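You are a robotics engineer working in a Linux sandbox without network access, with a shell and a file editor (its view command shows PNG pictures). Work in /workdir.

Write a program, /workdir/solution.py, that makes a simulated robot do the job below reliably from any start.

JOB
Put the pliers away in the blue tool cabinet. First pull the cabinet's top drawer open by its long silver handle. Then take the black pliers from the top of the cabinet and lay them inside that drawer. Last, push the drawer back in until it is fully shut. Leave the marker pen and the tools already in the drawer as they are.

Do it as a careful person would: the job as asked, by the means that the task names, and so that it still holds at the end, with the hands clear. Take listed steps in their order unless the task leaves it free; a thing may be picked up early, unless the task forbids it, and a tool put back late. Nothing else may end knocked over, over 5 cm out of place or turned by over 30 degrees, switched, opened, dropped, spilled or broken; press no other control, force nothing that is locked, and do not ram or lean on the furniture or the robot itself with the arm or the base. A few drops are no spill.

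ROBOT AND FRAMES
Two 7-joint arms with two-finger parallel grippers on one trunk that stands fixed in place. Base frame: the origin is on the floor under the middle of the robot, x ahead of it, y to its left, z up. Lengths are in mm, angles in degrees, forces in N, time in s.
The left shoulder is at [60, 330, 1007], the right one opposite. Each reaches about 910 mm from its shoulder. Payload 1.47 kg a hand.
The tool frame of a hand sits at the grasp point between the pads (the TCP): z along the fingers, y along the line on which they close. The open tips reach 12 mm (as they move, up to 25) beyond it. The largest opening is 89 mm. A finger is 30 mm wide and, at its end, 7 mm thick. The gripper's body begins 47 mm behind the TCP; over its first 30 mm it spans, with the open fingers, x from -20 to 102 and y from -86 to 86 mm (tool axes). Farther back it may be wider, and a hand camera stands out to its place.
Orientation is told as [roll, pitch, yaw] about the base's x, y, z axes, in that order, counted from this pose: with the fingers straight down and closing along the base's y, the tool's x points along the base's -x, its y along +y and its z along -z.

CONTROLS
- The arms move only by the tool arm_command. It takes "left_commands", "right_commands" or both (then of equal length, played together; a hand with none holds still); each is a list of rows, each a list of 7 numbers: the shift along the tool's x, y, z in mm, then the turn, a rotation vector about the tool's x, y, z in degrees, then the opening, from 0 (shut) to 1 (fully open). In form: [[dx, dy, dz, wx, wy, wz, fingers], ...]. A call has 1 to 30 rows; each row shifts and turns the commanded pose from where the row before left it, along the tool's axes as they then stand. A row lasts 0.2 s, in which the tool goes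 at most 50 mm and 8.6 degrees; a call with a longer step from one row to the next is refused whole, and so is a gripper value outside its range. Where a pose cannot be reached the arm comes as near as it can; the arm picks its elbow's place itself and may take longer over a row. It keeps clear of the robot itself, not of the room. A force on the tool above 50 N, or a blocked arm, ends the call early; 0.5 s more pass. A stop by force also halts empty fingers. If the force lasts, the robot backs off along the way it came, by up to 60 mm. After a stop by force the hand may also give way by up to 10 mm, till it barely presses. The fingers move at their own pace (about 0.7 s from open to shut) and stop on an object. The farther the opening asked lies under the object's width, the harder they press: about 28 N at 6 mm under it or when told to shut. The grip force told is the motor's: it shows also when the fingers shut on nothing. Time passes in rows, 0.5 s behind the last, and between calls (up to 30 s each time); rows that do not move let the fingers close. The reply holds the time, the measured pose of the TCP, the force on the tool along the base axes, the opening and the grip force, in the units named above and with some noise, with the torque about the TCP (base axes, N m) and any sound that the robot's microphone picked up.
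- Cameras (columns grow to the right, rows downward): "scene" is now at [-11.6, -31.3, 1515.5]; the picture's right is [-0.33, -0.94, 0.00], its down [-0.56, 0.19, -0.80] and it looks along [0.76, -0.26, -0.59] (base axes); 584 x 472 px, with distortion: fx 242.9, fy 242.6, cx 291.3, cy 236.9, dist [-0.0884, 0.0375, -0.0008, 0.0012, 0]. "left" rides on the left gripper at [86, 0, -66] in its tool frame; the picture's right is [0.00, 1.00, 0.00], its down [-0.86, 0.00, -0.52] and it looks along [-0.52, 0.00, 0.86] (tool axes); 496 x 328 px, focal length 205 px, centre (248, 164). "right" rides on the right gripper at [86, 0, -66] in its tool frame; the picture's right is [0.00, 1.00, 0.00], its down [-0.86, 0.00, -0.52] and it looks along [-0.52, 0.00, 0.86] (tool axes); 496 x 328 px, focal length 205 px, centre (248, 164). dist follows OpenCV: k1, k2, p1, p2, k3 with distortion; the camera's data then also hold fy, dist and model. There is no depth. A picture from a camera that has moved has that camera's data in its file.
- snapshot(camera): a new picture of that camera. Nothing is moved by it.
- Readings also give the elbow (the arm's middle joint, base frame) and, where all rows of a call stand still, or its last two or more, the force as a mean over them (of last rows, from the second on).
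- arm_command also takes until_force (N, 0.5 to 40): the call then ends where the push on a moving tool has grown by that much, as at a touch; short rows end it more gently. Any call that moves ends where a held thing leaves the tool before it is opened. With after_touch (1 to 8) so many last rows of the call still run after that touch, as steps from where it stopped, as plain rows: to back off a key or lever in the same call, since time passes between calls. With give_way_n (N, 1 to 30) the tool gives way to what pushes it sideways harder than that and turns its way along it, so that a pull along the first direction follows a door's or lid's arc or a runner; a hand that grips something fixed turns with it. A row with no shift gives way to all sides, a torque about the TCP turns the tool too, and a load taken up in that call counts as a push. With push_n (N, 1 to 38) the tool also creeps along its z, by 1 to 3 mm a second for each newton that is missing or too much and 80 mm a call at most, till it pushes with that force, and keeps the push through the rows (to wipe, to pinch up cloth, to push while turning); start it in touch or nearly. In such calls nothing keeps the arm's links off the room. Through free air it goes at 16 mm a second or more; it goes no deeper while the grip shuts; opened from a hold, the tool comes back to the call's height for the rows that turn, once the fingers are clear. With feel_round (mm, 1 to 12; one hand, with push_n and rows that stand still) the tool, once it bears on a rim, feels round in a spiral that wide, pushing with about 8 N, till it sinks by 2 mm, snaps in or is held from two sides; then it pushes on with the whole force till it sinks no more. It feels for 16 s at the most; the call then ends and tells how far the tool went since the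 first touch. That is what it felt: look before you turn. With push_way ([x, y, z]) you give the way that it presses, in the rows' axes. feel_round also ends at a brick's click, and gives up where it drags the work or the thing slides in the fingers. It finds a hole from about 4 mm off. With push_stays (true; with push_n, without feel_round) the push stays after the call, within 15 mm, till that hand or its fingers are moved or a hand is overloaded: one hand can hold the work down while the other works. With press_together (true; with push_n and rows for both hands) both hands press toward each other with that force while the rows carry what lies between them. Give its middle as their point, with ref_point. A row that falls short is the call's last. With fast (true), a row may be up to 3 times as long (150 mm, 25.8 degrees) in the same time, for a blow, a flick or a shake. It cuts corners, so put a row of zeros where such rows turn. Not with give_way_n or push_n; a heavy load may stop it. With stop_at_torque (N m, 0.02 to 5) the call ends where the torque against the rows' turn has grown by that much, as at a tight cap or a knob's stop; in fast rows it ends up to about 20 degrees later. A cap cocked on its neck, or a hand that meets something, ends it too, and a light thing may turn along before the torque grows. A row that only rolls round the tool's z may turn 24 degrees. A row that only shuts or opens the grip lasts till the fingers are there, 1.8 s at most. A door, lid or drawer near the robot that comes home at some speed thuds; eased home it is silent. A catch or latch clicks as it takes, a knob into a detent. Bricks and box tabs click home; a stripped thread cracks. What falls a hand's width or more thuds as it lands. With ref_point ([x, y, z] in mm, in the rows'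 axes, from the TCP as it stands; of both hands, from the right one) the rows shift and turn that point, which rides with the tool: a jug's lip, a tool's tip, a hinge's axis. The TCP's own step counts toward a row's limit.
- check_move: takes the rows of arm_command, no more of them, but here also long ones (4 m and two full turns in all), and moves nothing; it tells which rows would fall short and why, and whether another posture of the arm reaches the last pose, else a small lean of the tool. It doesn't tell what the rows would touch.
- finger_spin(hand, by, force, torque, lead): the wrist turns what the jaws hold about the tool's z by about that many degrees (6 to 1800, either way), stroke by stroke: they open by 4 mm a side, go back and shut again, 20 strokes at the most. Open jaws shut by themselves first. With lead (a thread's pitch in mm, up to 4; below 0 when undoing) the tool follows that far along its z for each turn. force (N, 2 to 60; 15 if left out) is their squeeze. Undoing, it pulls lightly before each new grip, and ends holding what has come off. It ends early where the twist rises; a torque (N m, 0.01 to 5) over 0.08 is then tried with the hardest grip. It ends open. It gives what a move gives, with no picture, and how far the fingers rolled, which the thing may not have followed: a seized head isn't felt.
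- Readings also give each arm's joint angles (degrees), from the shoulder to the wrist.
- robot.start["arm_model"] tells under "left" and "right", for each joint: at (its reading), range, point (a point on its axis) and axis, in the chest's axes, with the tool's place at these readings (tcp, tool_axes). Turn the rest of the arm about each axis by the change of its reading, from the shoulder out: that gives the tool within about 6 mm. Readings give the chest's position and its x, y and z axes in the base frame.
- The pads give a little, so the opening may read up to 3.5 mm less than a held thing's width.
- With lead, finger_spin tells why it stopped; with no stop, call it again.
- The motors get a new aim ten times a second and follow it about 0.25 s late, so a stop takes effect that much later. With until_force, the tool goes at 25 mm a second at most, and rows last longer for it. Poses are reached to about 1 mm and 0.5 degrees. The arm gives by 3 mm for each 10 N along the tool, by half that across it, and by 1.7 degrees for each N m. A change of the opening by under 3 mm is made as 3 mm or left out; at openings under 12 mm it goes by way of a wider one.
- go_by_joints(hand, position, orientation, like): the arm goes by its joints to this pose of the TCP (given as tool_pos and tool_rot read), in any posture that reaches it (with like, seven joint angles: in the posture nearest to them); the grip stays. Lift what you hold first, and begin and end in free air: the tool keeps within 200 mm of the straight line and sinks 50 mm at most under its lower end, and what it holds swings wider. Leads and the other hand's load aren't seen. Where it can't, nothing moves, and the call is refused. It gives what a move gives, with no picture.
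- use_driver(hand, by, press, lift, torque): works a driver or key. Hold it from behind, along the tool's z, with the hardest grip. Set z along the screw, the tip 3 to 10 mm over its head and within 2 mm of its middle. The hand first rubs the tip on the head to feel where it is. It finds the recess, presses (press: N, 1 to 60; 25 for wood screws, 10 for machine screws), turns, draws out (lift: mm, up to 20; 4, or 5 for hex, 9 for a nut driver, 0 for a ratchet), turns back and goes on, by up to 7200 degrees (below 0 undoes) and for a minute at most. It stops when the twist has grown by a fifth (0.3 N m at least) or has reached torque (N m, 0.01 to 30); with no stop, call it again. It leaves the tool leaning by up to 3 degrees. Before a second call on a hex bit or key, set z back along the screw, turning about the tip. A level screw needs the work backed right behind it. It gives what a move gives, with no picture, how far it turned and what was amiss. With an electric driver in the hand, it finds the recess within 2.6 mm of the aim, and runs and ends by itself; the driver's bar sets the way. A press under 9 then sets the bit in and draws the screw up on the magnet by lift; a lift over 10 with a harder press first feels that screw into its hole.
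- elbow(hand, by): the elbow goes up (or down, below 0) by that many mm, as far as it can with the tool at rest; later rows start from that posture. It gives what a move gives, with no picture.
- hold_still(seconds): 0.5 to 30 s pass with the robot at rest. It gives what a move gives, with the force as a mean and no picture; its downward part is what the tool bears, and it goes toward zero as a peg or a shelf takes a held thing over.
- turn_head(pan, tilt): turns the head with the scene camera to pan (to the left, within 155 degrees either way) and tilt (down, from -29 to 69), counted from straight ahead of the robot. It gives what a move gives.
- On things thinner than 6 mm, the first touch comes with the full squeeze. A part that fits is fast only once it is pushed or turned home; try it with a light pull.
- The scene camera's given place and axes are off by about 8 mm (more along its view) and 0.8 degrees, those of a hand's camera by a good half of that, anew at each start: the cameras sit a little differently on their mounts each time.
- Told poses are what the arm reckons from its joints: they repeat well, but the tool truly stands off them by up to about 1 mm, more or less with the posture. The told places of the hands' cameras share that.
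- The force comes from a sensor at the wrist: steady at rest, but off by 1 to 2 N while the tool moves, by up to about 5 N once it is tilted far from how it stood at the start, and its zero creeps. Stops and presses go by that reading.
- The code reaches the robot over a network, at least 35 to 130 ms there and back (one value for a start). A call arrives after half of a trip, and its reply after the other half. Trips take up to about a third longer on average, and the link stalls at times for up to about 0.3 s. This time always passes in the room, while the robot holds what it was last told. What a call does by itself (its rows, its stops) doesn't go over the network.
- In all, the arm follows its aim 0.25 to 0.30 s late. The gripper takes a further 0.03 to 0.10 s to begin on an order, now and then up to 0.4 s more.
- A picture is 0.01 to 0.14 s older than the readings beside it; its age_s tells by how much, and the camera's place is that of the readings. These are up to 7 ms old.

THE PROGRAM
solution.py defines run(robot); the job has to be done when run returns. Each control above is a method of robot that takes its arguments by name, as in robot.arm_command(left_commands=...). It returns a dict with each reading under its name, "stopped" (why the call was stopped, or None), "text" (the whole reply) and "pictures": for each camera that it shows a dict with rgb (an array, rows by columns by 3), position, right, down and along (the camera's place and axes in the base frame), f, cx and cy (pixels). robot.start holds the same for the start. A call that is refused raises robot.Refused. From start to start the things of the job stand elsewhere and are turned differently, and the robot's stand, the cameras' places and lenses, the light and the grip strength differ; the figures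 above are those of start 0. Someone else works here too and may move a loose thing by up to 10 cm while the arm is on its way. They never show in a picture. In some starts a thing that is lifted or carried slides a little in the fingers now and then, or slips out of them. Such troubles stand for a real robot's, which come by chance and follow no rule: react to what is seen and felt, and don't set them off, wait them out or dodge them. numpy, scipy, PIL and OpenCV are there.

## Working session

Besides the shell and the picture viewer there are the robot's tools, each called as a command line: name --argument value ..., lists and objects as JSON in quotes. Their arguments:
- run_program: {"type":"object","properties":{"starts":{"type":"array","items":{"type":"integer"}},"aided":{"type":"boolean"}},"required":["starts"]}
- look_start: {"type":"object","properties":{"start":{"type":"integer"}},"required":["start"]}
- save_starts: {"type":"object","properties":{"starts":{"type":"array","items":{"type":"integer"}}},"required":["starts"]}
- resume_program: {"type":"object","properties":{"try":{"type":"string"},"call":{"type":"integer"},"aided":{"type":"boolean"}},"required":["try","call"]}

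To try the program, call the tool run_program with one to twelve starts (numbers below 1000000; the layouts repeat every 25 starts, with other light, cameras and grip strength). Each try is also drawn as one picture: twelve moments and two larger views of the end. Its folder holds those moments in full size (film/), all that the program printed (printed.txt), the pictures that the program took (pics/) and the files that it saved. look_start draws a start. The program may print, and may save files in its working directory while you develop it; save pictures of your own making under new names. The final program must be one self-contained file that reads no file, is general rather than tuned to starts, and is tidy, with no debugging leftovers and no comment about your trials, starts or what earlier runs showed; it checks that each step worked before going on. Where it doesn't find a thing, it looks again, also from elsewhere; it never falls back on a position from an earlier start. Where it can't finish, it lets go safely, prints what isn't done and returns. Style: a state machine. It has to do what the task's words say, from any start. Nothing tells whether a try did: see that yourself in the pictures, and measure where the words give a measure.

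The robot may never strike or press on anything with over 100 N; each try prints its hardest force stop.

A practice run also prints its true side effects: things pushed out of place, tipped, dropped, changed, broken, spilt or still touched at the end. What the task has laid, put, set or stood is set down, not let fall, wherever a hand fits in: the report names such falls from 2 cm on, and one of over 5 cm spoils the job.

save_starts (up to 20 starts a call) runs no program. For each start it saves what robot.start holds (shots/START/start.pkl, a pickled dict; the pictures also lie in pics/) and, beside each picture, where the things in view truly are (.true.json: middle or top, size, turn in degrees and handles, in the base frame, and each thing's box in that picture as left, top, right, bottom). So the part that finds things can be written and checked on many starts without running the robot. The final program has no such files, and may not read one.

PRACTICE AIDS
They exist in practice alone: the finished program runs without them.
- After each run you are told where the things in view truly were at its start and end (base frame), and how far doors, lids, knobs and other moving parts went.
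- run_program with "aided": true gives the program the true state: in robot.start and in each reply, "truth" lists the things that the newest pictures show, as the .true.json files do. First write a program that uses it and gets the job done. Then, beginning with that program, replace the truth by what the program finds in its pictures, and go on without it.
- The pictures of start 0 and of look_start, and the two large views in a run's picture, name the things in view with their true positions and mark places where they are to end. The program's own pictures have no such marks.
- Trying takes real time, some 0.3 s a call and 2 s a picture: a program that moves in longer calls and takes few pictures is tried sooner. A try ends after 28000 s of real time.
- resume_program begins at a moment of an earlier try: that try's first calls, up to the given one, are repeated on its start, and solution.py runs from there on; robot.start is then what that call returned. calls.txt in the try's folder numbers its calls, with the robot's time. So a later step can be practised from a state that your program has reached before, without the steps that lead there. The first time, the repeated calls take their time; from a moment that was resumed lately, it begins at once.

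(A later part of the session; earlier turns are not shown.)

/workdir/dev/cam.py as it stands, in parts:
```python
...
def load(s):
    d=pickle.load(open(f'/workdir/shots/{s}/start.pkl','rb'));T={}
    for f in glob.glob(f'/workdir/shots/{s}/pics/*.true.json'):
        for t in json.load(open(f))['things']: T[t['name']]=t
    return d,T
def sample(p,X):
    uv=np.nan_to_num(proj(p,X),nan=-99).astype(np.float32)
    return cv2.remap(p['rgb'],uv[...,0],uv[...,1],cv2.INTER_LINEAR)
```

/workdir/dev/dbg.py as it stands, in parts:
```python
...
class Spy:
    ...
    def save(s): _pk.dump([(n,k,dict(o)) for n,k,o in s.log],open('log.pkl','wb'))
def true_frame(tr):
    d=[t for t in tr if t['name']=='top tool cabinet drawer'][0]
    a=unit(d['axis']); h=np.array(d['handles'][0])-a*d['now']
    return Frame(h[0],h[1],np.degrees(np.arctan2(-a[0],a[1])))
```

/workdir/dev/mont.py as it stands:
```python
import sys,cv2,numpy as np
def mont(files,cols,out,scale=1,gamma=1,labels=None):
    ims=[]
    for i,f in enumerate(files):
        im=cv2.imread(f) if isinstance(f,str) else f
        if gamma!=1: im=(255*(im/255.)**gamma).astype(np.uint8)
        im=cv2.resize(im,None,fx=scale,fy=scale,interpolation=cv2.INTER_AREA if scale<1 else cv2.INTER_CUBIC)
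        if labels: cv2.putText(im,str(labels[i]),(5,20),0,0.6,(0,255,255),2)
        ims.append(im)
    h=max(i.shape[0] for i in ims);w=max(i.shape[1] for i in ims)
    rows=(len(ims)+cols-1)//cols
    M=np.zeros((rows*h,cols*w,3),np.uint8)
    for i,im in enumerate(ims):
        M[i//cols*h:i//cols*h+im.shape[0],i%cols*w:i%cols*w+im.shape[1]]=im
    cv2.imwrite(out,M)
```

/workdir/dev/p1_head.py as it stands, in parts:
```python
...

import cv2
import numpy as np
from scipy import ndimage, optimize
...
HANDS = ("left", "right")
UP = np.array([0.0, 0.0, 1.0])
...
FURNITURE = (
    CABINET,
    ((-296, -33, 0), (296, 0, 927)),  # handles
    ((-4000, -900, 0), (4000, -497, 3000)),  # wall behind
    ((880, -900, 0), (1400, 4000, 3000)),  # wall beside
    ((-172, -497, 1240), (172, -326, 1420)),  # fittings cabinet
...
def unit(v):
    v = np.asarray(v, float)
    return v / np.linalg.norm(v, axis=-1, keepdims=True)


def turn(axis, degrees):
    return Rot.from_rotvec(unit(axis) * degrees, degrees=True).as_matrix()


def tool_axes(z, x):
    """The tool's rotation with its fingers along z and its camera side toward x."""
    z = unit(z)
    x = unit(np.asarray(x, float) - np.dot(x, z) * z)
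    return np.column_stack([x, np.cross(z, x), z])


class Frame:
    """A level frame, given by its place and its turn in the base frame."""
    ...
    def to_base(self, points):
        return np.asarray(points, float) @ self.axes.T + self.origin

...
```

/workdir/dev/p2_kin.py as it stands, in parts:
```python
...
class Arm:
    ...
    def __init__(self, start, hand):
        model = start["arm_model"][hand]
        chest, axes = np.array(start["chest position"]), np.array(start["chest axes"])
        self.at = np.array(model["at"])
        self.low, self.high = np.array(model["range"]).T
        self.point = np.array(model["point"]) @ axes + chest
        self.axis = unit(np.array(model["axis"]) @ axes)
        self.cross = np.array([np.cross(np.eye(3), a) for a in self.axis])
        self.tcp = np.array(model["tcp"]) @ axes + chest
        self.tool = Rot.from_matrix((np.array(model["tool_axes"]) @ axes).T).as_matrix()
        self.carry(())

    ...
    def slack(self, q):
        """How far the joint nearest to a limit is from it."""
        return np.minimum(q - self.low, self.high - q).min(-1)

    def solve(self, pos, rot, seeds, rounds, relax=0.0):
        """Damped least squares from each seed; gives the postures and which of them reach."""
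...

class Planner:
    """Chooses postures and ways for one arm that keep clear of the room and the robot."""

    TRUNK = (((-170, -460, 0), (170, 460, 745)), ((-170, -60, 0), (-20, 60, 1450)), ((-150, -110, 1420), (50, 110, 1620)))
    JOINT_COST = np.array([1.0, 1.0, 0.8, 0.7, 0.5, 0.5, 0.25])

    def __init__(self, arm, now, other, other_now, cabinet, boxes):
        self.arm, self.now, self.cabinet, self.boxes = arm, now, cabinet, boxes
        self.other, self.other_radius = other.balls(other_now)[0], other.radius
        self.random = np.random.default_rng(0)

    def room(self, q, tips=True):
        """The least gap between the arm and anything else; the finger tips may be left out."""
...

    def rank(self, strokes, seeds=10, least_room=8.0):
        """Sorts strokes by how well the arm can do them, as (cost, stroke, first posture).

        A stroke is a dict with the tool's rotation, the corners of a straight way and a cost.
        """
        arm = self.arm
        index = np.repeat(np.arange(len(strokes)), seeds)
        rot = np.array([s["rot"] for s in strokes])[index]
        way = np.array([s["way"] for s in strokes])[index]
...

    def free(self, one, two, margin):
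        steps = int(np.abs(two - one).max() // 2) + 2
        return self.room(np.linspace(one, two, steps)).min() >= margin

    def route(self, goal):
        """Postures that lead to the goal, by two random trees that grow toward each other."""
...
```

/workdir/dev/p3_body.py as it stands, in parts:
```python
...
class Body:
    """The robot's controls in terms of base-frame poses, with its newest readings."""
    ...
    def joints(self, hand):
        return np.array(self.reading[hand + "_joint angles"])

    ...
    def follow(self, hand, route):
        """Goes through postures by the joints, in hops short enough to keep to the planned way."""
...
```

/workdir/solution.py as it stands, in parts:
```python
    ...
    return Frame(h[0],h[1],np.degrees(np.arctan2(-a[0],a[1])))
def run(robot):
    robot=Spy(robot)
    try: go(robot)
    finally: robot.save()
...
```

```bash
cd /workdir/dev; head -34 ../runs/004_start2/printed.txt | cut -c1-330; sed -n 18,32p ../runs/004_start3/printed.txt | cut -c1-250;  python3 -c "
from mont import *
import glob,pickle
L=pickle.load(open('../runs/004_start3/log.pkl','rb'))
ims=[list(o['pictures'].values())[0]['rgb'][...,::-1].copy() for n,k,o in L if n=='snapshot']
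print(L[-1][2]['truth'])
mont(ims,3,'m1.png',1.1,0.8)
"
```

```text
11 [(np.float64(3.0), (-220, 1)), (np.float64(3.2), (-220, 1)), (np.float64(3.3), (-220, -1)), (np.float64(3.6), (-220, -1)), (np.float64(5.7), (-220, -1))] 0.13736581802368164
[[ 23.  24.  12. 112.  92.  82. -73.]
 [ 22.  36.  15. 110. 116.  65. -64.]] 0.1584627628326416
   1 go_ l t 1.8 [288.9, -99.6, 1120.9] [9.2, 50.5, 42.7] F [0.3, 0.2, -0.4] T [-0.04, 0.09, 0.0] w 88.8 0.0 q [36, 8, 4, 94, 47, 97, -104] dq 5  
   2 go_ l t 3.5 [385.2, -165.5, 1012.9] [90.5, 27.2, 153.8] F [-0.1, 0.3, -0.2] T [-0.02, 0.03, 0.01] w 88.8 0.0 q [24, 24, 11, 112, 92, 82, -73] dq 1  
   3 go_ l t 4.9 [479.9, -184.1, 912.6] [90.1, 0.1, 179.8] F [0.2, -0.3, 0.3] T [0.02, 0.02, -0.03] w 88.8 0.0 q [21, 36, 16, 110, 115, 65, -64] dq 1  
   4 arm l t 5.7 [479.8, -184.1, 912.8] [90.1, 0.1, 179.9] F [0.3, -0.2, -0.1] T [-0.02, 0.02, -0.05] w 88.8 0.0 q [21, 36, 16, 110, 115, 65, -64]   
   5 snap left
   6 arm l t 7.5 [479.9, -183.9, 913.1] [90.0, -0.2, -179.8] F [0.3, -0.2, -0.1] T [-0.01, 0.02, -0.05] w 0.0 22.5 q [21, 36, 16, 110, 116, 64, -64]   
   7 snap left
   check every row is in reach
   9 arm l t 11.7 [480.5, -227.7, 913.1] [90.0, -0.2, -179.8] F [0.1, 0.2, -0.3] T [-0.06, 0.02, -0.06] w 0.0 22.5 q [25, 40, 17, 104, 118, 60, -63]  stopped in row 17 (left hand): the force on the tool changed by as much as was asked; the commanded pose now lies on the row's line, as far along as the tool got ["stopped in row 1
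touch [-219.5   26.3  913.1]
   10 hol l t 12.9 [480.7, -227.7, 913.2] [90.0, -0.2, -179.8] F [0.1, -0.2, -0.3] T [-0.04, 0.02, -0.05] w 0.0 23.0 q [25, 40, 17, 104, 118, 60, -63]   
   11 arm l t 13.8 [479.2, -214.2, 913.4] [90.2, 0.3, 179.7] F [0.3, 0.0, -0.6] T [-0.09, 0.02, -0.05] w 0.0 23.4 q [24, 39, 17, 106, 116, 62, -64]   
   12 arm l t 15.4 [479.3, -214.1, 913.3] [89.8, 0.4, 179.7] F [0.4, 0.0, -0.2] T [-0.03, 0.01, -0.07] w 55.1 0.0 q [24, 38, 17, 106, 116, 62, -64]   
   13 arm l t 17.8 [480.0, -254.7, 912.7] [90.1, -0.2, -179.9] F [0.3, -0.2, -0.1] T [-0.03, 0.02, -0.04] w 55.1 0.1 q [27, 43, 18, 99, 118, 58, -63]   
   14 snap left
   15 arm l t 19.4 [480.3, -254.1, 916.3] [90.7, 0.1, -179.9] F [-1.0, 3.3, 3.1] T [-0.22, 0.09, -0.1] w 23.8 27.9 q [27, 42, 18, 99, 119, 58, -63]   
   16 snap left
   17 snap scene
   18 arm l t 20.4 [480.3, -253.8, 916.2] [90.7, 0.1, -179.9] F [2.8, -6.4, 3.0] T [-0.55, -0.08, -0.05] w 23.8 27.4 q [27, 42, 18, 99, 119, 58, -63]   
   19 arm l t 21.4 [480.5, -242.5, 916.3] [90.7, 0.1, -179.9] F [4.5, -12.0, 6.4] T [-0.58, 0.05, 0.25] w 23.8 28.1 q [26, 41, 18, 101, 118, 59, -63]   
   20 arm l t 22.7 [480.3, -202.2, 916.1] [90.5, 0.1, -179.9] F [2.4, -6.2, 11.0] T [-0.88, 0.04, 0.14] w 23.8 27.6 q [22, 37, 17, 108, 116, 63, -64]   
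   21 arm l t 25.1 [480.5, -104.0, 916.2] [89.8, 0.1, 179.8] F [0.9, -5.9, 10.8] T [-1.03, 0.14, 0.09] w 23.8 28.2 q [14, 30, 14, 120, 109, 72, -64]   
   22 arm l t 28.3 [480.6, 46.9, 916.5] [89.4, 0.1, 179.6] F [3.5, -7.1, 11.9] T [-0.61, 0.02, 0.06] w 24.1 28.3 q [1, 23, 5, 130, 93, 86, -63]   
   23 snap left
   24 arm l t 30.4 [480.6, 46.7, 916.5] [89.5, 0.3, 179.6] F [0.2, -0.3, -0.2] T [-0.04, 0.02, -0.03] w 54.5 0.0 q [1, 23, 5, 130, 93, 86, -63]   
   25 arm l t 31.4 [477.9, 95.7, 906.3] [88.4, -0.8, -179.6] F [0.3, -0.6, -0.1] T [-0.03, 0.02, -0.04] w 54.5 0.0 q [-3, 23, 2, 131, 88, 88, -63]   
   26 snap scene
[{'name': 'top tool cabinet drawer', 'centre': [700.0, -117.0, 872.0], 'handles': [[700.0, 47.0, 912.0]], 'moves': 'slides', 'axis': [0.0, 1.0, 0.0], 'now': 300.7, 'shut_open': [0.0, 375.0]}, {'name': 'pliers', 'centre': [641.0, -444.0, 968.0], 'size': [173.0, 40.0, 16.0], 'yaw': 142.0, 'tilt': 1, 'foot_top_z': [958.0, 977.0], '
0 [] 0.06299662590026855
Traceback (most recent call last):
[{'name': 'top tool cabinet drawer', 'centre': [700.0, -14.0, 872.0], 'handles': [[700.0, 149.0, 912.0]], 'moves': 'slides', 'axis': [0.0, 1.0, 0.0], 'now': 302.9, 'shut_open': [0.0, 375.0]}, {'name': 'pliers', 'centre': [600.0, -291.0, 968.0], 'size
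4 [(np.float64(1.8), (1, -30)), (np.float64(1.8), (1, -30)), (np.float64(1.9), (1, -30)), (np.float64(2.0), (1, -30))] 0.050051212310791016
[{'name': 'top tool cabinet drawer', 'centre': [700.0, -14.0, 872.0], 'handles': [[700.0, 149.0, 912.0]], 'moves': 'slides', 'axis': [0.0, 1.0, 0.0], 'now': 302.9, 'shut_open': [0.0, 375.0]}, {'name': 'pliers', 'centre': [600.0, -291.0, 968.0], 'size': [173.0, 40.0, 16.0], 'yaw': -41.0, 'tilt': 1, 'foot_top_z': [958.0, 977.0], 'handles': [[574.0, -258.0, 967.0]]}, {'name': 'top tool cabinet drawer inside', 'top': [700.0, -104.0, 852.0], 'size': [600.0, 402.0], 'yaw': 180.0}, {'name': 'spanner', 'centre': [703.0, -13.0, 856.0], 'size': [174.0, 30.0, 9.0], 'yaw': 149.0, 'tilt': 1, 'foot_top_z': [850.0, 861.0], 'handles': [[702.0, -12.0, 856.0]]}, {'name': 'adjustable spanner', 'centre': [732.0, -212.0, 860.0], 'size': [208.0, 56.0, 15.0], 'yaw': 171.0, 'tilt': 0, 'foot_top_z': [852.0, 868.0], 'handles': [[768.0, -219.0, 857.0]]}, {'name': 'marker', 'centre': [481.0, -363.0, 968.0], 'size': [16.0, 16.0, 106.0], 'yaw': 0.0, 'tilt': 90, 'foot_top_z': [959.0, 978.0]}, {'name': 'marker cap', 'centre': [481.0, -415.0, 968.0], 'size': [17.0, 17.0, 39.0], 'yaw': 0.0, 'tilt': 90, 'foot_top_z': [958.0, 978.0]}, {'name': 'second tool cabinet drawer', 'centre': [700.0, -317.0, 779.0], 'handles': [[700.0, -154.0, 819.0]], 'moves': 'slides', 'axis': [0.0, 1.0, 0.0], 'now': 0.0, 'shut_open': [0.0, 375.0]}, {'name': 'bottom right fittings cabinet drawer', 'centre': [594.0, -564.0, 1282.0], 'handles': [[594.0, -481.0, 1298.0]], 'moves': 'slides', 'axis': [0.0, 1.0, 0.0], 'now': 0.0, 'shut_open': [0.0, 125.0]}]
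```

View /workdir/dev/m1.png

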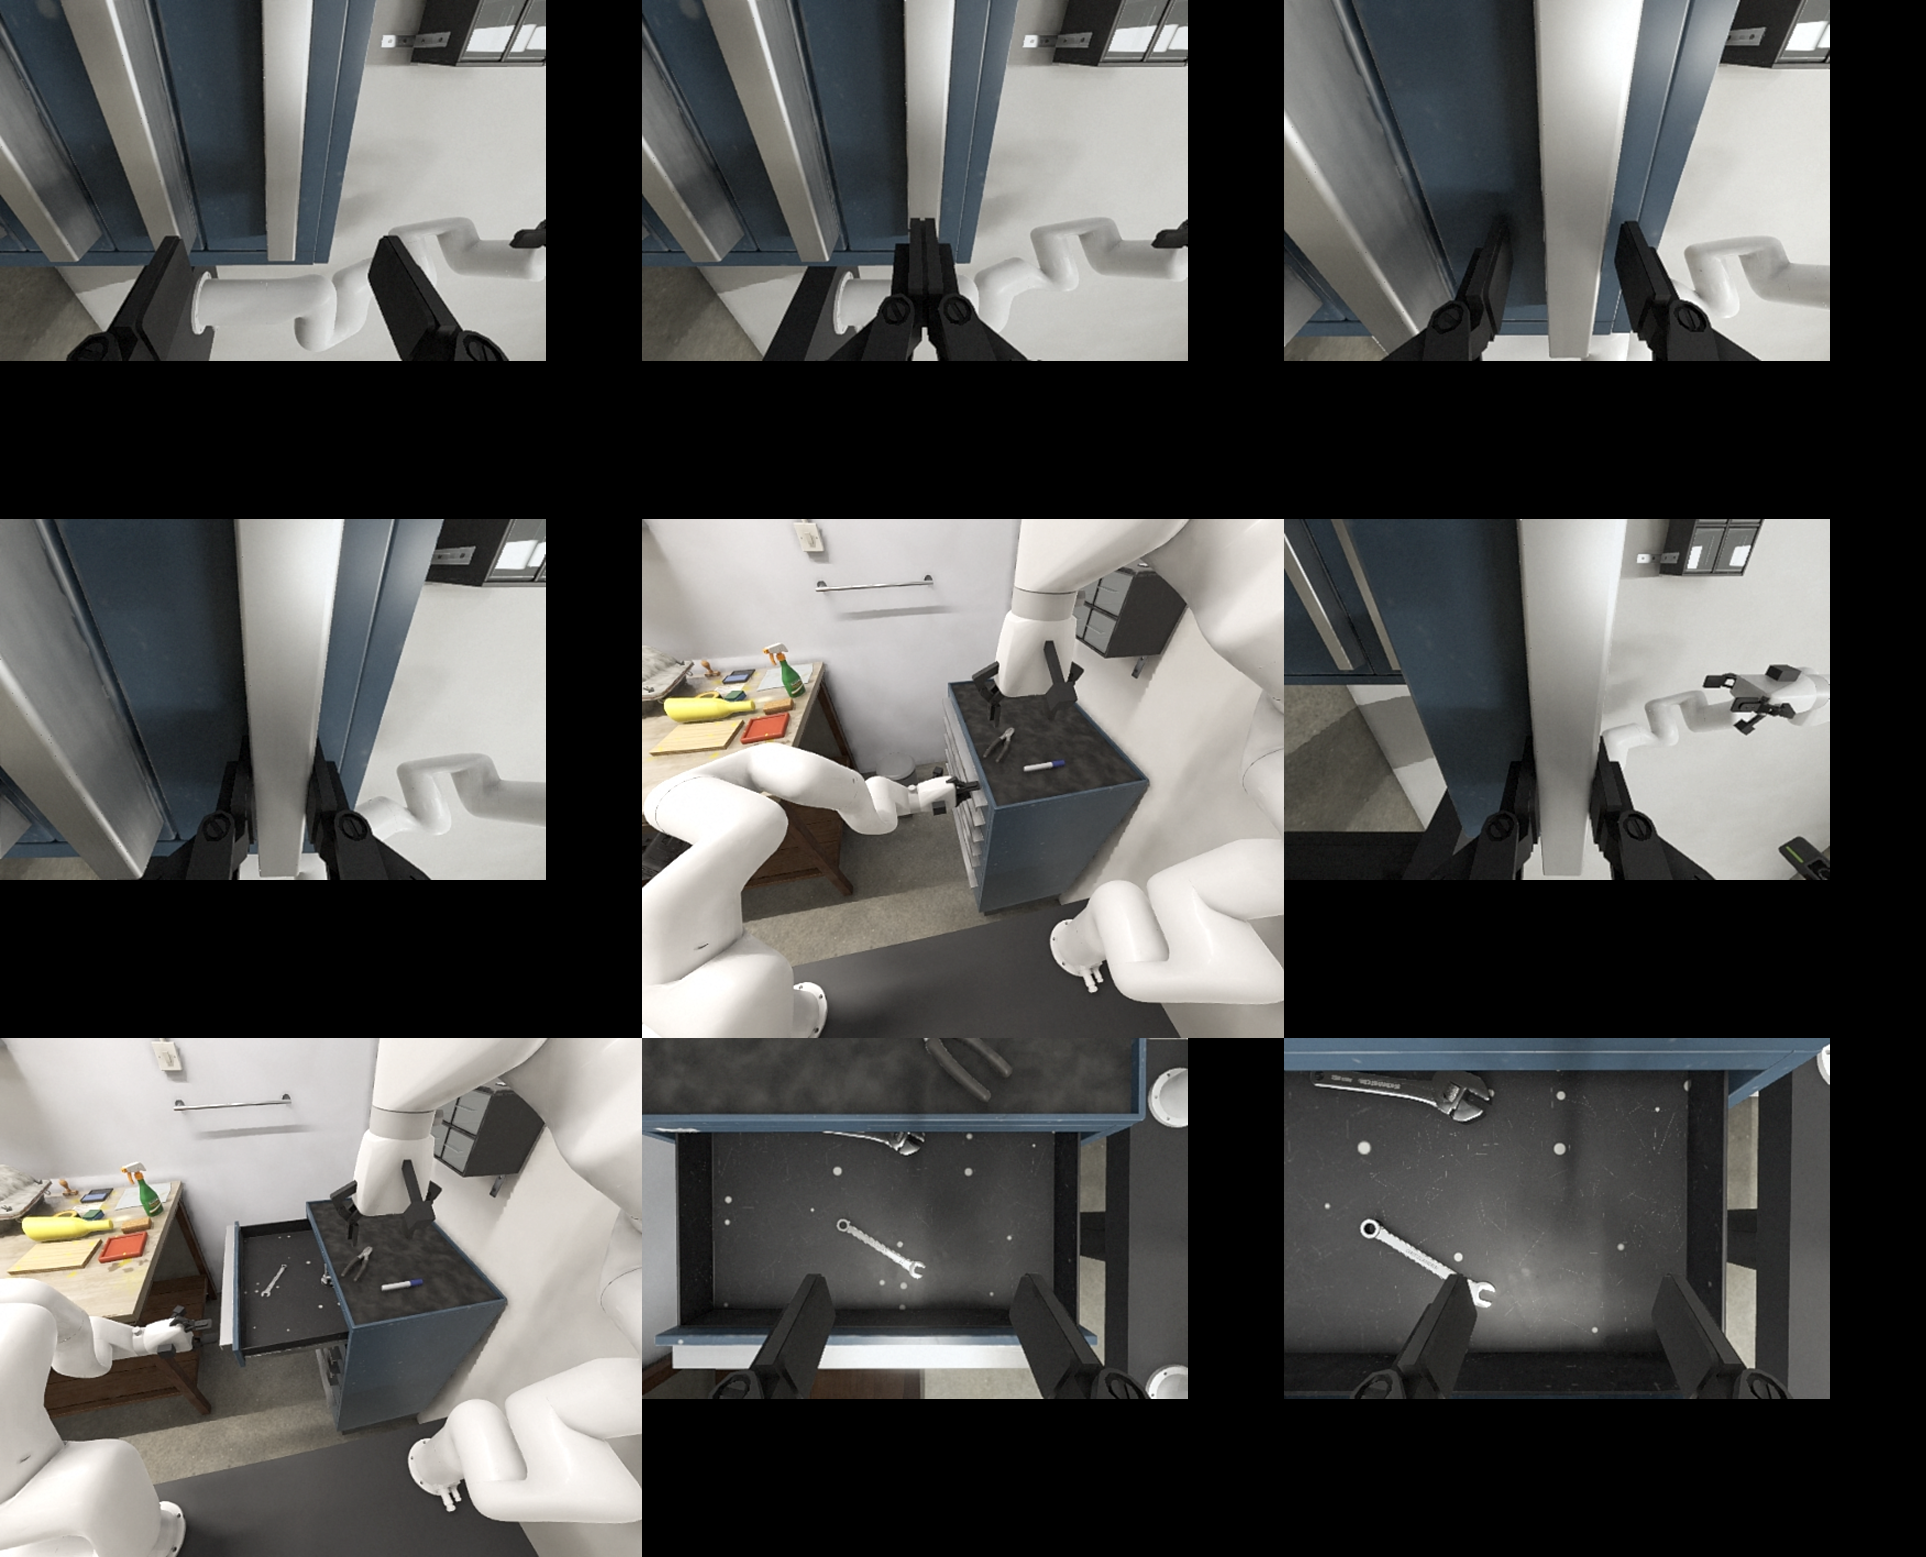

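```bash
cd /workdir/dev; python3 - <<'E'
s=open('p2_kin.py').read()
i=s.index('    def rank(');j=s.index('    def free(')
s=s[:i]+'''    def seeds(self, count, each):
        """Postures to start solving from: like the present one, or random."""
        q = self.random.uniform(0.7 * self.arm.low, 0.7 * self.arm.high, (count * each, 7))
        q[:, 3] = self.random.uniform(30, 130, len(q))
        q[::each] = self.now
        q[1::each, :6] = self.now[:6]
        q[2::each, :4] = self.now[:4]
        q[3::each, :6] = (0, 20, 0, 80, 0, 70)
        return q

    def rank(self, strokes, begin=None, tries=8):
        """Plans for the strokes that the arm can do, the best first; begin fixes the first posture."""
        arm = self.arm
        if not strokes:
            return []
        index = np.repeat(np.arange(len(strokes)), tries if begin is None else 1)
        places = np.array([s.places for s in strokes])[index]
        rots = np.array([np.broadcast_to(s.rots, (len(s.places), 3, 3)) for s in strokes])[index]
        if begin is None:
            q, good = arm.solve(places[:, 0], rots[:, 0], self.seeds(len(strokes), tries), 45, relax=0.25)
        else:
            q, good = arm.solve(places[:, 0], rots[:, 0], np.tile(begin, (len(index), 1)), 12)
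        path, room = q[:, None], self.room(q, tips=begin is None)
        for leg in range(1, places.shape[1]):
            twist = Rot.from_matrix(rots[:, leg] @ rots[:, leg - 1].transpose(0, 2, 1)).as_rotvec()
            shift = places[:, leg] - places[:, leg - 1]
            steps = int(max(np.linalg.norm(shift, axis=1).max() / 35, np.linalg.norm(twist, axis=1).max() / 0.2)) + 1
            for t in np.linspace(0, 1, steps + 1)[1:]:
                good &= room > self.LEAST_ROOM
                if not good.any():
                    return []
                index, places, rots, twist, shift, path, room = (
                    v[good] for v in (index, places, rots, twist, shift, path, room))
                rot = Rot.from_rotvec(t * twist).as_matrix() @ rots[:, leg - 1]
                q, good = arm.solve(places[:, leg - 1] + t * shift, rot, path[:, -1], 6)
                good &= np.abs(q - path[:, -1]).max(1) < 28
                path, room = np.hstack([path, q[:, None]]), np.minimum(room, self.room(q, tips=False))
        cost = np.array([s.cost for s in strokes])[index]
        cost = cost + np.abs(np.diff(path, axis=1)).sum(1) @ self.JOINT_COST / 200
        if begin is None:
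            cost += np.abs(path[:, 0] - self.now) @ self.JOINT_COST / 120
        cost += np.maximum(0, 30 - room) / 8 + np.maximum(0, 25 - arm.slack(path).min(1)) / 5
        cost += np.maximum(0, 42 - path[..., 3].min(1)) / 10
        good &= room > self.LEAST_ROOM
        return [Plan(cost[i], arm.hand, strokes[index[i]], path[i]) for i in np.argsort(cost) if good[i]]

'''+s[j:]
s=s.replace("    JOINT_COST =","    LEAST_ROOM = 6.0\n    JOINT_COST =")
s=s.replace('''        self.at = np.array(model["at"])''','''        self.hand, self.at = hand, np.array(model["at"])''')
s=s.replace('''class Planner:''','''# Straight moves of the tool through places, with one rotation for all or one for each.
Stroke = namedtuple("Stroke", "places rots cost detail", defaults=[None])
Plan = namedtuple("Plan", "cost hand stroke path")


class Planner:''')
open('p2_kin.py','w').write(s)
s=open('p1_head.py').read()
s=s.replace("import cv2\n","from collections import namedtuple\nfrom itertools import product\n\nimport cv2\n").replace("913.0","916.0")
open('p1_head.py','w').write(s)
E
cat > e3.py <<'E'
def view_strokes(target, distances):
    strokes = []
    sight = unit((-0.34, 0, 0.94))
    for distance, lean, bearing, roll in product(distances, (10, 30, 48), range(0, 360, 45), range(0, 360, 90)):
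        out = turn(UP, bearing)[:, 0]
        along = turn(np.cross(out, UP), lean) @ -UP
        rot = turn(along, roll) @ tool_axes(along, out) @ tool_axes(sight, (1, 0, 0)).T
        place = target - distance * along - rot @ np.array([86,0,-66.])
        strokes.append(Stroke([place], rot, lean / 12 + abs(distance - distances[0]) / 100,(distance,lean,bearing,roll)))
    return strokes
def run(robot):
    robot=Spy(robot)
    try: go(robot)
    finally: robot.save()
def go(robot):
    b=Body(robot); cab=true_frame(robot.start['truth']); boxes=list(FURNITURE)
    def pl(h):
        o=HANDS[1-HANDS.index(h)]
        return Planner(b.arms[h],b.joints(h),b.arms[o],b.joints(o),cab,boxes)
    def goto(S):
        R=sorted([p for h in HANDS for p in pl(h).rank(S)],key=lambda p:p.cost);print(len(R),[(round(float(p.cost),1),p.hand,p.stroke.detail) for p in R[:3]])
        if not R: return None
        p=R[0];h=p.hand;r=pl(h).route(p.path[0]);b.follow(h,r);robot.snapshot(camera=h);return h
    goto(view_strokes(cab.to_base((0,-250,960)),(380,320)))
    p=[t for l in robot.log for t in l[2]['truth'] if t['name']=='pliers'][-1]
    goto(view_strokes(np.array(p['centre']),(190,230)))
    p=[t for l in robot.log for t in l[2]['truth'] if t['name']=='pliers'][-1];d=turn(UP,p['yaw'])[:,0]
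    S=[]
    for k,x in enumerate((d,-d)):
        for t in range(-60,61,10):
          for r in (-20,0,20):
            z=turn(d,r)@turn(np.cross(UP,x),t)@-UP
            S.append(Stroke([np.array(p['centre'])-20*d-40*z+50*UP],tool_axes(z,x),abs(t)/20+abs(r)/5,(k,t,r)))
    goto(S);robot.snapshot(camera='scene')
E
cat p1_head.py p2_kin.py p3_body.py dbg.py e3.py | sed 's/^def run(robot):/def run(robot):\n    import sys; sys.stdout=open("out.txt","w")/' > ../solution.py
```

```text
(no output)
```

run_program --starts '[0,4,5,6,8,11,18,14]' --aided true

```text
start 0: the program ran to its end; ended at 13 s after 10 calls; force stops 0; side effects: none; picture: runs/005_start0/film.png
truly, at the start (base frame, mm): top tool cabinet drawer middle [750.0, -367.0, 872.0], slid to 0.0 (shut 0.0, open 375.0); pliers middle [719.0, -547.0, 968.0], turned -115.0 degrees; marker cap middle [531.0, -465.0, 968.0], turned 0.0 degrees; marker middle [531.0, -413.0, 968.0], turned 0.0 degrees; bottom right fittings cabinet drawer middle [644.0, -614.0, 1282.0], slid to 0.0 (shut 0.0, open 125.0)
truly, at the end (base frame, mm): top tool cabinet drawer middle [750.0, -367.0, 872.0], slid to 0.0 (shut 0.0, open 375.0); pliers middle [719.0, -547.0, 968.0], turned -115.0 degrees; marker cap middle [531.0, -465.0, 968.0], turned 0.0 degrees; marker middle [531.0, -413.0, 968.0], turned 0.0 degrees; bottom middle fittings cabinet drawer middle [750.0, -614.0, 1282.0], slid to 0.0 (shut 0.0, open 125.0); bottom right fittings cabinet drawer middle [644.0, -614.0, 1282.0], slid to 0.0 (shut 0.0, open 125.0); bottom left fittings cabinet drawer middle [856.0, -614.0, 1282.0], slid to 0.0 (shut 0.0, open 125.0); second tool cabinet drawer middle [750.0, -367.0, 779.0],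 slid to 0.0 (shut 0.0, open 375.0); top middle fittings cabinet drawer middle [750.0, -614.0, 1363.0], slid to 0.0 (shut 0.0, open 125.0); top right fittings cabinet drawer middle [644.0, -614.0, 1363.0], slid to 0.0 (shut 0.0, open 125.0); top left fittings cabinet drawer middle [856.0, -614.0, 1363.0], slid to 0.0 (shut 0.0, open 125.0); third tool cabinet drawer middle [750.0, -367.0, 685.0], slid to 0.0 (shut 0.0, open 375.0)
truly, parts that move: top tool cabinet drawer slides from 0 (shut) to 375 (open) mm: 0 at the start, 0 to 0 on the way, 0 at the end; bottom right fittings cabinet drawer slides from 0 (shut) to 125 (open) mm: 0 at the start, 0 to 0 on the way, 0 at the end; top right fittings cabinet drawer slides from 0 (shut) to 125 (open) mm: 0 at the start, 0 to 0 on the way, 0 at the end; bottom middle fittings cabinet drawer slides from 0 (shut) to 125 (open) mm: 0 at the start, 0 to 0 on the way, 0 at the end; top middle fittings cabinet drawer slides from 0 (shut) to 125 (open) mm: 0 at the start, 0 to 0 on the way, 0 at the end; bottom left fittings cabinet drawer slides from 0 (shut) to 125 (open) mm: 0 at the start, 0 to 0 on the way, 0 at the end; top left fittings cabinet drawer slides from 0 (shut) to 125 (open) mm: 0 at the start, 0 to 0 on the way, 0 at the end; second tool cabinet drawer slides from 0 (shut) to 375 (open) mm: 0 at the start, 0 to 0 on the way, 0 at the end

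start 4: the program ran to its end; ended at 13 s after 9 calls; force stops 0; side effects: none; picture: runs/005_start4/film.png
truly, at the start (base frame, mm): top tool cabinet drawer middle [700.0, -317.0, 872.0], slid to 0.0 (shut 0.0, open 375.0); pliers middle [870.0, -380.0, 968.0], turned 152.0 degrees; marker middle [481.0, -363.0, 968.0], turned 0.0 degrees; marker cap middle [481.0, -415.0, 968.0], turned 0.0 degrees; bottom right fittings cabinet drawer middle [594.0, -564.0, 1282.0], slid to 0.0 (shut 0.0, open 125.0)
truly, at the end (base frame, mm): top tool cabinet drawer middle [700.0, -317.0, 872.0], slid to 0.0 (shut 0.0, open 375.0); pliers middle [870.0, -380.0, 968.0], turned 152.0 degrees; bottom left fittings cabinet drawer middle [806.0, -564.0, 1282.0], slid to 0.0 (shut 0.0, open 125.0); second tool cabinet drawer middle [700.0, -317.0, 779.0], slid to 0.0 (shut 0.0, open 375.0); bottom middle fittings cabinet drawer middle [700.0, -564.0, 1282.0], slid to 0.0 (shut 0.0, open 125.0); top left fittings cabinet drawer middle [806.0, -564.0, 1363.0], slid to 0.0 (shut 0.0, open 125.0); marker middle [481.0, -363.0, 968.0], turned 0.0 degrees; top middle fittings cabinet drawer middle [700.0, -564.0, 1363.0], slid to 0.0 (shut 0.0, open 125.0); bottom right fittings cabinet drawer middle [594.0, -564.0, 1282.0], slid to 0.0 (shut 0.0, open 125.0); third tool cabinet drawer middle [700.0, -317.0, 685.0], slid to 0.0 (shut 0.0, open 375.0)
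truly, parts that move: top tool cabinet drawer slides from 0 (shut) to 375 (open) mm: 0 at the start, 0 to 0 on the way, 0 at the end; bottom right fittings cabinet drawer slides from 0 (shut) to 125 (open) mm: 0 at the start, 0 to 0 on the way, 0 at the end; second tool cabinet drawer slides from 0 (shut) to 375 (open) mm: 0 at the start, 0 to 0 on the way, 0 at the end; third tool cabinet drawer slides from 0 (shut) to 375 (open) mm: 0 at the start, 0 to 0 on the way, 0 at the end; bottom left fittings cabinet drawer slides from 0 (shut) to 125 (open) mm: 0 at the start, 0 to 0 on the way, 0 at the end; bottom middle fittings cabinet drawer slides from 0 (shut) to 125 (open) mm: 0 at the start, 0 to 0 on the way, 0 at the end; top left fittings cabinet drawer slides from 0 (shut) to 125 (open) mm: 0 at the start, 0 to 0 on the way, 0 at the end; top middle fittings cabinet drawer slides from 0 (shut) to 125 (open) mm: 0 at the start, 0 to 0 on the way, 0 at the end

start 5: the program ran to its end; ended at 16 s after 11 calls; force stops 0; side effects: none; picture: runs/005_start5/film.png
truly, at the start (base frame, mm): top tool cabinet drawer middle [755.0, 236.0, 872.0], slid to 0.0 (shut 0.0, open 375.0); pliers middle [887.0, 414.0, 968.0], turned -44.0 degrees; marker middle [632.0, 48.0, 968.0], turned 45.0 degrees; marker cap middle [669.0, 12.0, 968.0], turned 45.0 degrees
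truly, at the end (base frame, mm): top tool cabinet drawer middle [755.0, 236.0, 872.0], slid to 0.0 (shut 0.0, open 375.0); pliers middle [887.0, 414.0, 968.0], turned -44.0 degrees; second tool cabinet drawer middle [755.0, 236.0, 779.0], slid to 0.0 (shut 0.0, open 375.0); marker middle [632.0, 48.0, 968.0], turned 45.0 degrees; marker cap middle [669.0, 12.0, 968.0], turned 45.0 degrees; third tool cabinet drawer middle [755.0, 236.0, 685.0], slid to 0.0 (shut 0.0, open 375.0); bottom left fittings cabinet drawer middle [1004.0, 136.0, 1282.0], slid to 0.0 (shut 0.0, open 125.0)
truly, parts that move: top tool cabinet drawer slides from 0 (shut) to 375 (open) mm: 0 at the start, 0 to 0 on the way, 0 at the end; top middle fittings cabinet drawer slides from 0 (shut) to 125 (open) mm: 0 at the start, 0 to 0 on the way, 0 at the end; bottom middle fittings cabinet drawer slides from 0 (shut) to 125 (open) mm: 0 at the start, 0 to 0 on the way, 0 at the end; top left fittings cabinet drawer slides from 0 (shut) to 125 (open) mm: 0 at the start, 0 to 0 on the way, 0 at the end; bottom left fittings cabinet drawer slides from 0 (shut) to 125 (open) mm: 0 at the start, 0 to 0 on the way, 0 at the end; second tool cabinet drawer slides from 0 (shut) to 375 (open) mm: 0 at the start, 0 to 0 on the way, 0 at the end; third tool cabinet drawer slides from 0 (shut) to 375 (open) mm: 0 at the start, 0 to 0 on the way, 0 at the end

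start 6: the program ran to its end; ended at 12 s after 9 calls; force stops 0; side effects: none; picture: runs/005_start6/film.png
truly, at the start (base frame, mm): top tool cabinet drawer middle [825.0, -47.0, 872.0], slid to 0.0 (shut 0.0, open 375.0); pliers middle [917.0, -173.0, 968.0], turned 23.0 degrees; marker middle [703.0, -235.0, 968.0], turned 45.0 degrees
truly, at the end (base frame, mm): top tool cabinet drawer middle [825.0, -47.0, 872.0], slid to 0.0 (shut 0.0, open 375.0); pliers middle [917.0, -173.0, 968.0], turned 23.0 degrees; marker cap middle [740.0, -271.0, 968.0], turned 45.0 degrees; marker middle [703.0, -235.0, 968.0], turned 45.0 degrees; bottom right fittings cabinet drawer middle [925.0, -297.0, 1282.0], slid to 0.0 (shut 0.0, open 125.0); bottom middle fittings cabinet drawer middle [1000.0, -222.0, 1282.0], slid to 0.0 (shut 0.0, open 125.0); second tool cabinet drawer middle [825.0, -47.0, 779.0], slid to 0.0 (shut 0.0, open 375.0); bottom left fittings cabinet drawer middle [1075.0, -147.0, 1282.0], slid to 0.0 (shut 0.0, open 125.0); top right fittings cabinet drawer middle [925.0, -297.0, 1363.0], slid to 0.0 (shut 0.0, open 125.0); top middle fittings cabinet drawer middle [1000.0, -222.0, 1363.0], slid to 0.0 (shut 0.0, open 125.0); top left fittings cabinet drawer middle [1075.0, -147.0, 1363.0], slid to 0.0 (shut 0.0, open 125.0); third tool cabinet drawer middle [825.0, -47.0, 685.0], slid to 0.0 (shut 0.0, open 375.0)
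truly, parts that move: top tool cabinet drawer slides from 0 (shut) to 375 (open) mm: 0 at the start, 0 to 0 on the way, 0 at the end; bottom middle fittings cabinet drawer slides from 0 (shut) to 125 (open) mm: 0 at the start, 0 to 0 on the way, 0 at the end; top middle fittings cabinet drawer slides from 0 (shut) to 125 (open) mm: 0 at the start, 0 to 0 on the way, 0 at the end; bottom left fittings cabinet drawer slides from 0 (shut) to 125 (open) mm: 0 at the start, 0 to 0 on the way, 0 at the end; top left fittings cabinet drawer slides from 0 (shut) to 125 (open) mm: 0 at the start, 0 to 0 on the way, 0 at the end; second tool cabinet drawer slides from 0 (shut) to 375 (open) mm: 0 at the start, 0 to 0 on the way, 0 at the end; third tool cabinet drawer slides from 0 (shut) to 375 (open) mm: 0 at the start, 0 to 0 on the way, 0 at the end; fourth tool cabinet drawer slides from 0 (shut) to 375 (open) mm: 0 at the start, 0 to 0 on the way, 0 at the end

start 8: the program ran to its end; ended at 12 s after 9 calls; force stops 0; side effects: none; picture: runs/005_start8/film.png
truly, at the start (base frame, mm): top tool cabinet drawer middle [550.0, -517.0, 872.0], slid to 0.0 (shut 0.0, open 375.0); pliers middle [643.0, -674.0, 968.0], turned 148.0 degrees; marker middle [331.0, -563.0, 968.0], turned 0.0 degrees; marker cap middle [331.0, -615.0, 968.0], turned 0.0 degrees
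truly, at the end (base frame, mm): top tool cabinet drawer middle [550.0, -517.0, 872.0], slid to 0.0 (shut 0.0, open 375.0); pliers middle [643.0, -674.0, 968.0], turned 148.0 degrees; bottom left fittings cabinet drawer middle [656.0, -764.0, 1282.0], slid to 0.0 (shut 0.0, open 125.0); bottom middle fittings cabinet drawer middle [550.0, -764.0, 1282.0], slid to 0.0 (shut 0.0, open 125.0); marker cap middle [331.0, -615.0, 968.0], turned 0.0 degrees; second tool cabinet drawer middle [550.0, -517.0, 779.0], slid to 0.0 (shut 0.0, open 375.0); bottom right fittings cabinet drawer middle [444.0, -764.0, 1282.0], slid to 0.0 (shut 0.0, open 125.0); marker middle [331.0, -563.0, 968.0], turned 0.0 degrees; top left fittings cabinet drawer middle [656.0, -764.0, 1363.0], slid to 0.0 (shut 0.0, open 125.0); top middle fittings cabinet drawer middle [550.0, -764.0, 1363.0], slid to 0.0 (shut 0.0, open 125.0); top right fittings cabinet drawer middle [444.0, -764.0, 1363.0], slid to 0.0 (shut 0.0, open 125.0); third tool cabinet drawer middle [550.0, -517.0, 685.0], slid to 0.0 (shut 0.0, open 375.0)
truly, parts that move: top tool cabinet drawer slides from 0 (shut) to 375 (open) mm: 0 at the start, 0 to 0 on the way, 0 at the end; second tool cabinet drawer slides from 0 (shut) to 375 (open) mm: 0 at the start, 0 to 0 on the way, 0 at the end; third tool cabinet drawer slides from 0 (shut) to 375 (open) mm: 0 at the start, 0 to 0 on the way, 0 at the end; bottom left fittings cabinet drawer slides from 0 (shut) to 125 (open) mm: 0 at the start, 0 to 0 on the way, 0 at the end; bottom middle fittings cabinet drawer slides from 0 (shut) to 125 (open) mm: 0 at the start, 0 to 0 on the way, 0 at the end; bottom right fittings cabinet drawer slides from 0 (shut) to 125 (open)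 mm: 0 at the start, 0 to 0 on the way, 0 at the end; top left fittings cabinet drawer slides from 0 (shut) to 125 (open) mm: 0 at the start, 0 to 0 on the way, 0 at the end; top middle fittings cabinet drawer slides from 0 (shut) to 125 (open) mm: 0 at the start, 0 to 0 on the way, 0 at the end

start 11: the program ran to its end; ended at 13 s after 8 calls; force stops 0; side effects: none; picture: runs/005_start11/film.png
truly, at the start (base frame, mm): top tool cabinet drawer middle [700.0, -167.0, 872.0], slid to 0.0 (shut 0.0, open 375.0); pliers middle [800.0, -137.0, 968.0], turned -93.0 degrees; marker middle [481.0, -213.0, 968.0], turned 0.0 degrees; marker cap middle [481.0, -265.0, 968.0], turned 0.0 degrees; bottom right fittings cabinet drawer middle [594.0, -414.0, 1282.0], slid to 0.0 (shut 0.0, open 125.0)
truly, at the end (base frame, mm): top tool cabinet drawer middle [700.0, -167.0, 872.0], slid to 0.0 (shut 0.0, open 375.0); pliers middle [800.0, -137.0, 968.0], turned -93.0 degrees; second tool cabinet drawer middle [700.0, -167.0, 779.0], slid to 0.0 (shut 0.0, open 375.0); marker middle [481.0, -213.0, 968.0], turned 0.0 degrees; marker cap middle [481.0, -265.0, 968.0], turned 0.0 degrees; bottom left fittings cabinet drawer middle [806.0, -414.0, 1282.0], slid to 0.0 (shut 0.0, open 125.0); bottom middle fittings cabinet drawer middle [700.0, -414.0, 1282.0], slid to 0.0 (shut 0.0, open 125.0); third tool cabinet drawer middle [700.0, -167.0, 685.0], slid to 0.0 (shut 0.0, open 375.0); bottom right fittings cabinet drawer middle [594.0, -414.0, 1282.0], slid to 0.0 (shut 0.0, open 125.0); top left fittings cabinet drawer middle [806.0, -414.0, 1363.0], slid to 0.0 (shut 0.0, open 125.0); top middle fittings cabinet drawer middle [700.0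, -414.0, 1363.0], slid to 0.0 (shut 0.0, open 125.0)
truly, parts that move: top tool cabinet drawer slides from 0 (shut) to 375 (open) mm: 0 at the start, 0 to 0 on the way, 0 at the end; bottom right fittings cabinet drawer slides from 0 (shut) to 125 (open) mm: 0 at the start, 0 to 0 on the way, 0 at the end; top right fittings cabinet drawer slides from 0 (shut) to 125 (open) mm: 0 at the start, 0 to 0 on the way, 0 at the end; bottom middle fittings cabinet drawer slides from 0 (shut) to 125 (open) mm: 0 at the start, 0 to 0 on the way, 0 at the end; top middle fittings cabinet drawer slides from 0 (shut) to 125 (open) mm: 0 at the start, 0 to 0 on the way, 0 at the end; bottom left fittings cabinet drawer slides from 0 (shut) to 125 (open) mm: 0 at the start, 0 to 0 on the way, 0 at the end; top left fittings cabinet drawer slides from 0 (shut) to 125 (open) mm: 0 at the start, 0 to 0 on the way, 0 at the end; second tool cabinet drawer slides from 0 (shut) to 375 (open) mm: 0 at the start, 0 to 0 on the way, 0 at the end

start 18: the program ran to its end; ended at 12 s after 8 calls; force stops 0; side effects: none; picture: runs/005_start18/film.png
truly, at the start (base frame, mm): top tool cabinet drawer middle [755.0, 236.0, 872.0], slid to 0.0 (shut 0.0, open 375.0); pliers middle [648.0, 181.0, 968.0], turned 85.0 degrees
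truly, at the end (base frame, mm): top tool cabinet drawer middle [755.0, 236.0, 872.0], slid to 0.0 (shut 0.0, open 375.0); pliers middle [648.0, 181.0, 968.0], turned 85.0 degrees; marker middle [632.0, 48.0, 968.0], turned 45.0 degrees; marker cap middle [669.0, 12.0, 968.0], turned 45.0 degrees; second tool cabinet drawer middle [755.0, 236.0, 779.0], slid to 0.0 (shut 0.0, open 375.0); bottom right fittings cabinet drawer middle [854.0, -14.0, 1282.0], slid to 0.0 (shut 0.0, open 125.0); bottom middle fittings cabinet drawer middle [929.0, 61.0, 1282.0], slid to 0.0 (shut 0.0, open 125.0); third tool cabinet drawer middle [755.0, 236.0, 685.0], slid to 0.0 (shut 0.0, open 375.0); top right fittings cabinet drawer middle [854.0, -14.0, 1363.0], slid to 0.0 (shut 0.0, open 125.0); bottom left fittings cabinet drawer middle [1004.0, 136.0, 1282.0], slid to 0.0 (shut 0.0, open 125.0); top middle fittings cabinet drawer middle [929.0, 61.0, 1363.0], slid to 0.0 (shut 0.0, open 125.0)
truly, parts that move: top tool cabinet drawer slides from 0 (shut) to 375 (open) mm: 0 at the start, 0 to 0 on the way, 0 at the end; bottom right fittings cabinet drawer slides from 0 (shut) to 125 (open) mm: 0 at the start, 0 to 0 on the way, 0 at the end; bottom middle fittings cabinet drawer slides from 0 (shut) to 125 (open) mm: 0 at the start, 0 to 0 on the way, 0 at the end; top right fittings cabinet drawer slides from 0 (shut) to 125 (open) mm: 0 at the start, 0 to 0 on the way, 0 at the end; top middle fittings cabinet drawer slides from 0 (shut) to 125 (open) mm: 0 at the start, 0 to 0 on the way, 0 at the end; bottom left fittings cabinet drawer slides from 0 (shut) to 125 (open) mm: 0 at the start, 0 to 0 on the way, 0 at the end; top left fittings cabinet drawer slides from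 0 (shut) to 125 (open) mm: 0 at the start, 0 to 0 on the way, 0 at the end; second tool cabinet drawer slides from 0 (shut) to 375 (open) mm: 0 at the start, 0 to 0 on the way, 0 at the end

start 14: the program ran to its end; ended at 11 s after 8 calls; force stops 0; side effects: none; picture: runs/005_start14/film.png
truly, at the start (base frame, mm): top tool cabinet drawer middle [700.0, -267.0, 872.0], slid to 0.0 (shut 0.0, open 375.0); pliers middle [793.0, -413.0, 968.0], turned -32.0 degrees; marker middle [481.0, -313.0, 968.0], turned 0.0 degrees; marker cap middle [481.0, -365.0, 968.0], turned 0.0 degrees
truly, at the end (base frame, mm): top tool cabinet drawer middle [700.0, -267.0, 872.0], slid to 0.0 (shut 0.0, open 375.0); pliers middle [793.0, -413.0, 968.0], turned -32.0 degrees; bottom left fittings cabinet drawer middle [806.0, -514.0, 1282.0], slid to 0.0 (shut 0.0, open 125.0); bottom middle fittings cabinet drawer middle [700.0, -514.0, 1282.0], slid to 0.0 (shut 0.0, open 125.0); marker cap middle [481.0, -365.0, 968.0], turned 0.0 degrees; marker middle [481.0, -313.0, 968.0], turned 0.0 degrees; second tool cabinet drawer middle [700.0, -267.0, 779.0], slid to 0.0 (shut 0.0, open 375.0); bottom right fittings cabinet drawer middle [594.0, -514.0, 1282.0], slid to 0.0 (shut 0.0, open 125.0); top left fittings cabinet drawer middle [806.0, -514.0, 1363.0], slid to 0.0 (shut 0.0, open 125.0); top middle fittings cabinet drawer middle [700.0, -514.0, 1363.0], slid to 0.0 (shut 0.0, open 125.0); top right fittings cabinet drawer middle [594.0, -514.0, 1363.0], slid to 0.0 (shut 0.0, open 125.0); third tool cabinet drawer middle [700.0, -267.0, 685.0], slid to 0.0 (shut 0.0, open 375.0)
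truly, parts that move: top tool cabinet drawer slides from 0 (shut) to 375 (open) mm: 0 at the start, 0 to 0 on the way, 0 at the end; top middle fittings cabinet drawer slides from 0 (shut) to 125 (open) mm: 0 at the start, 0 to 0 on the way, 0 at the end; top left fittings cabinet drawer slides from 0 (shut) to 125 (open) mm: 0 at the start, 0 to 0 on the way, 0 at the end; second tool cabinet drawer slides from 0 (shut) to 375 (open) mm: 0 at the start, 0 to 0 on the way, 0 at the end; third tool cabinet drawer slides from 0 (shut) to 375 (open) mm: 0 at the start, 0 to 0 on the way, 0 at the end; bottom left fittings cabinet drawer slides from 0 (shut) to 125 (open) mm: 0 at the start, 0 to 0 on the way, 0 at the end; bottom middle fittings cabinet drawer slides from 0 (shut) to 125 (open) mm: 0 at the start, 0 to 0 on the way, 0 at the end; bottom right fittings cabinet drawer slides from 0 (shut) to 125 (open) mm: 0 at the start, 0 to 0 on the way, 0 at the end
```

```bash
cd /workdir/dev; grep -hv "^   " ../runs/005_start{0,4,5,6}/out.txt | cut -c1-100; grep -ho "dq [0-9]*" ../runs/005*/out.txt | sort | uniq -c | tr '\n' ' '; cat > v1.py <<'E'
exec(open('p1_head.py').read());exec(open('dbg.py').read())
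from cam import *
from mont import *
ims=[];raw=[]
for f in sorted(glob.glob('../runs/005*/log.pkl')):
    L=pickle.load(open(f,'rb'));p=[t for l in L for t in l[2]['truth'] if t['name']=='pliers'][-1]
    F=Frame(*p['centre'][:2],p['yaw']);X,Y=np.meshgrid(np.arange(-110,110.1,0.5),np.arange(45,-45.1,-0.5))
    for n,k,o in L:
        if n=='snapshot':
            pic=o['pictures'][k['camera']];ims.append(sample(pic,F.to_base(np.stack([X,Y,X*0+969],-1)))[...,::-1].copy())
            if k['camera']!='scene': last=pic['rgb'][...,::-1].copy()
    raw.append(last)
mont(ims,4,'m1.png',1,0.6); mont(raw,4,'m2.png',0.9,0.7)
E
python3 v1.py
```

```text
190 [(2.3, 'right', (380, 10, 315, 0)), (2.3, 'right', (380, 10, 315, 0)), (2.4, 'right', (380, 10, 
218 [(1.2, 'right', (190, 10, 225, 270)), (1.2, 'right', (190, 10, 225, 270)), (1.2, 'right', (190, 
44 [(5.3, 'right', (0, -20, 20)), (5.4, 'right', (1, 20, 20)), (5.4, 'right', (1, 20, 20))]
200 [(2.3, 'right', (380, 10, 315, 0)), (2.3, 'right', (380, 10, 270, 270)), (2.4, 'right', (380, 10
123 [(1.9, 'right', (190, 10, 0, 0)), (2.0, 'right', (190, 10, 0, 0)), (2.0, 'right', (190, 10, 0, 0
94 [(2.5, 'right', (1, -40, 0)), (2.5, 'right', (1, -40, 0)), (2.5, 'right', (1, -40, 0))]
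255 [(2.8, 'left', (380, 10, 0, 0)), (2.8, 'left', (380, 10, 0, 0)), (3.0, 'left', (380, 10, 0, 0))]
136 [(1.5, 'left', (190, 10, 0, 0)), (1.5, 'left', (190, 10, 0, 0)), (1.5, 'left', (190, 10, 0, 0))]
60 [(3.9, 'left', (0, -60, 0)), (4.0, 'left', (0, -60, 0)), (4.0, 'left', (1, 60, 0))]
182 [(3.6, 'right', (380, 30, 0, 0)), (3.7, 'right', (380, 30, 0, 0)), (3.8, 'right', (380, 30, 0, 2
127 [(3.2, 'right', (190, 30, 0, 0)), (3.3, 'right', (190, 30, 0, 0)), (3.3, 'right', (190, 30, 0, 0
97 [(3.1, 'right', (0, -40, 0)), (3.1, 'right', (0, -40, 0)), (3.1, 'right', (0, -40, 0))]
      9 dq 0       8 dq 1       1 dq 10       7 dq 2       5 dq 3       7 dq 4       1 dq 5       1 dq 6       1 dq 9 
```

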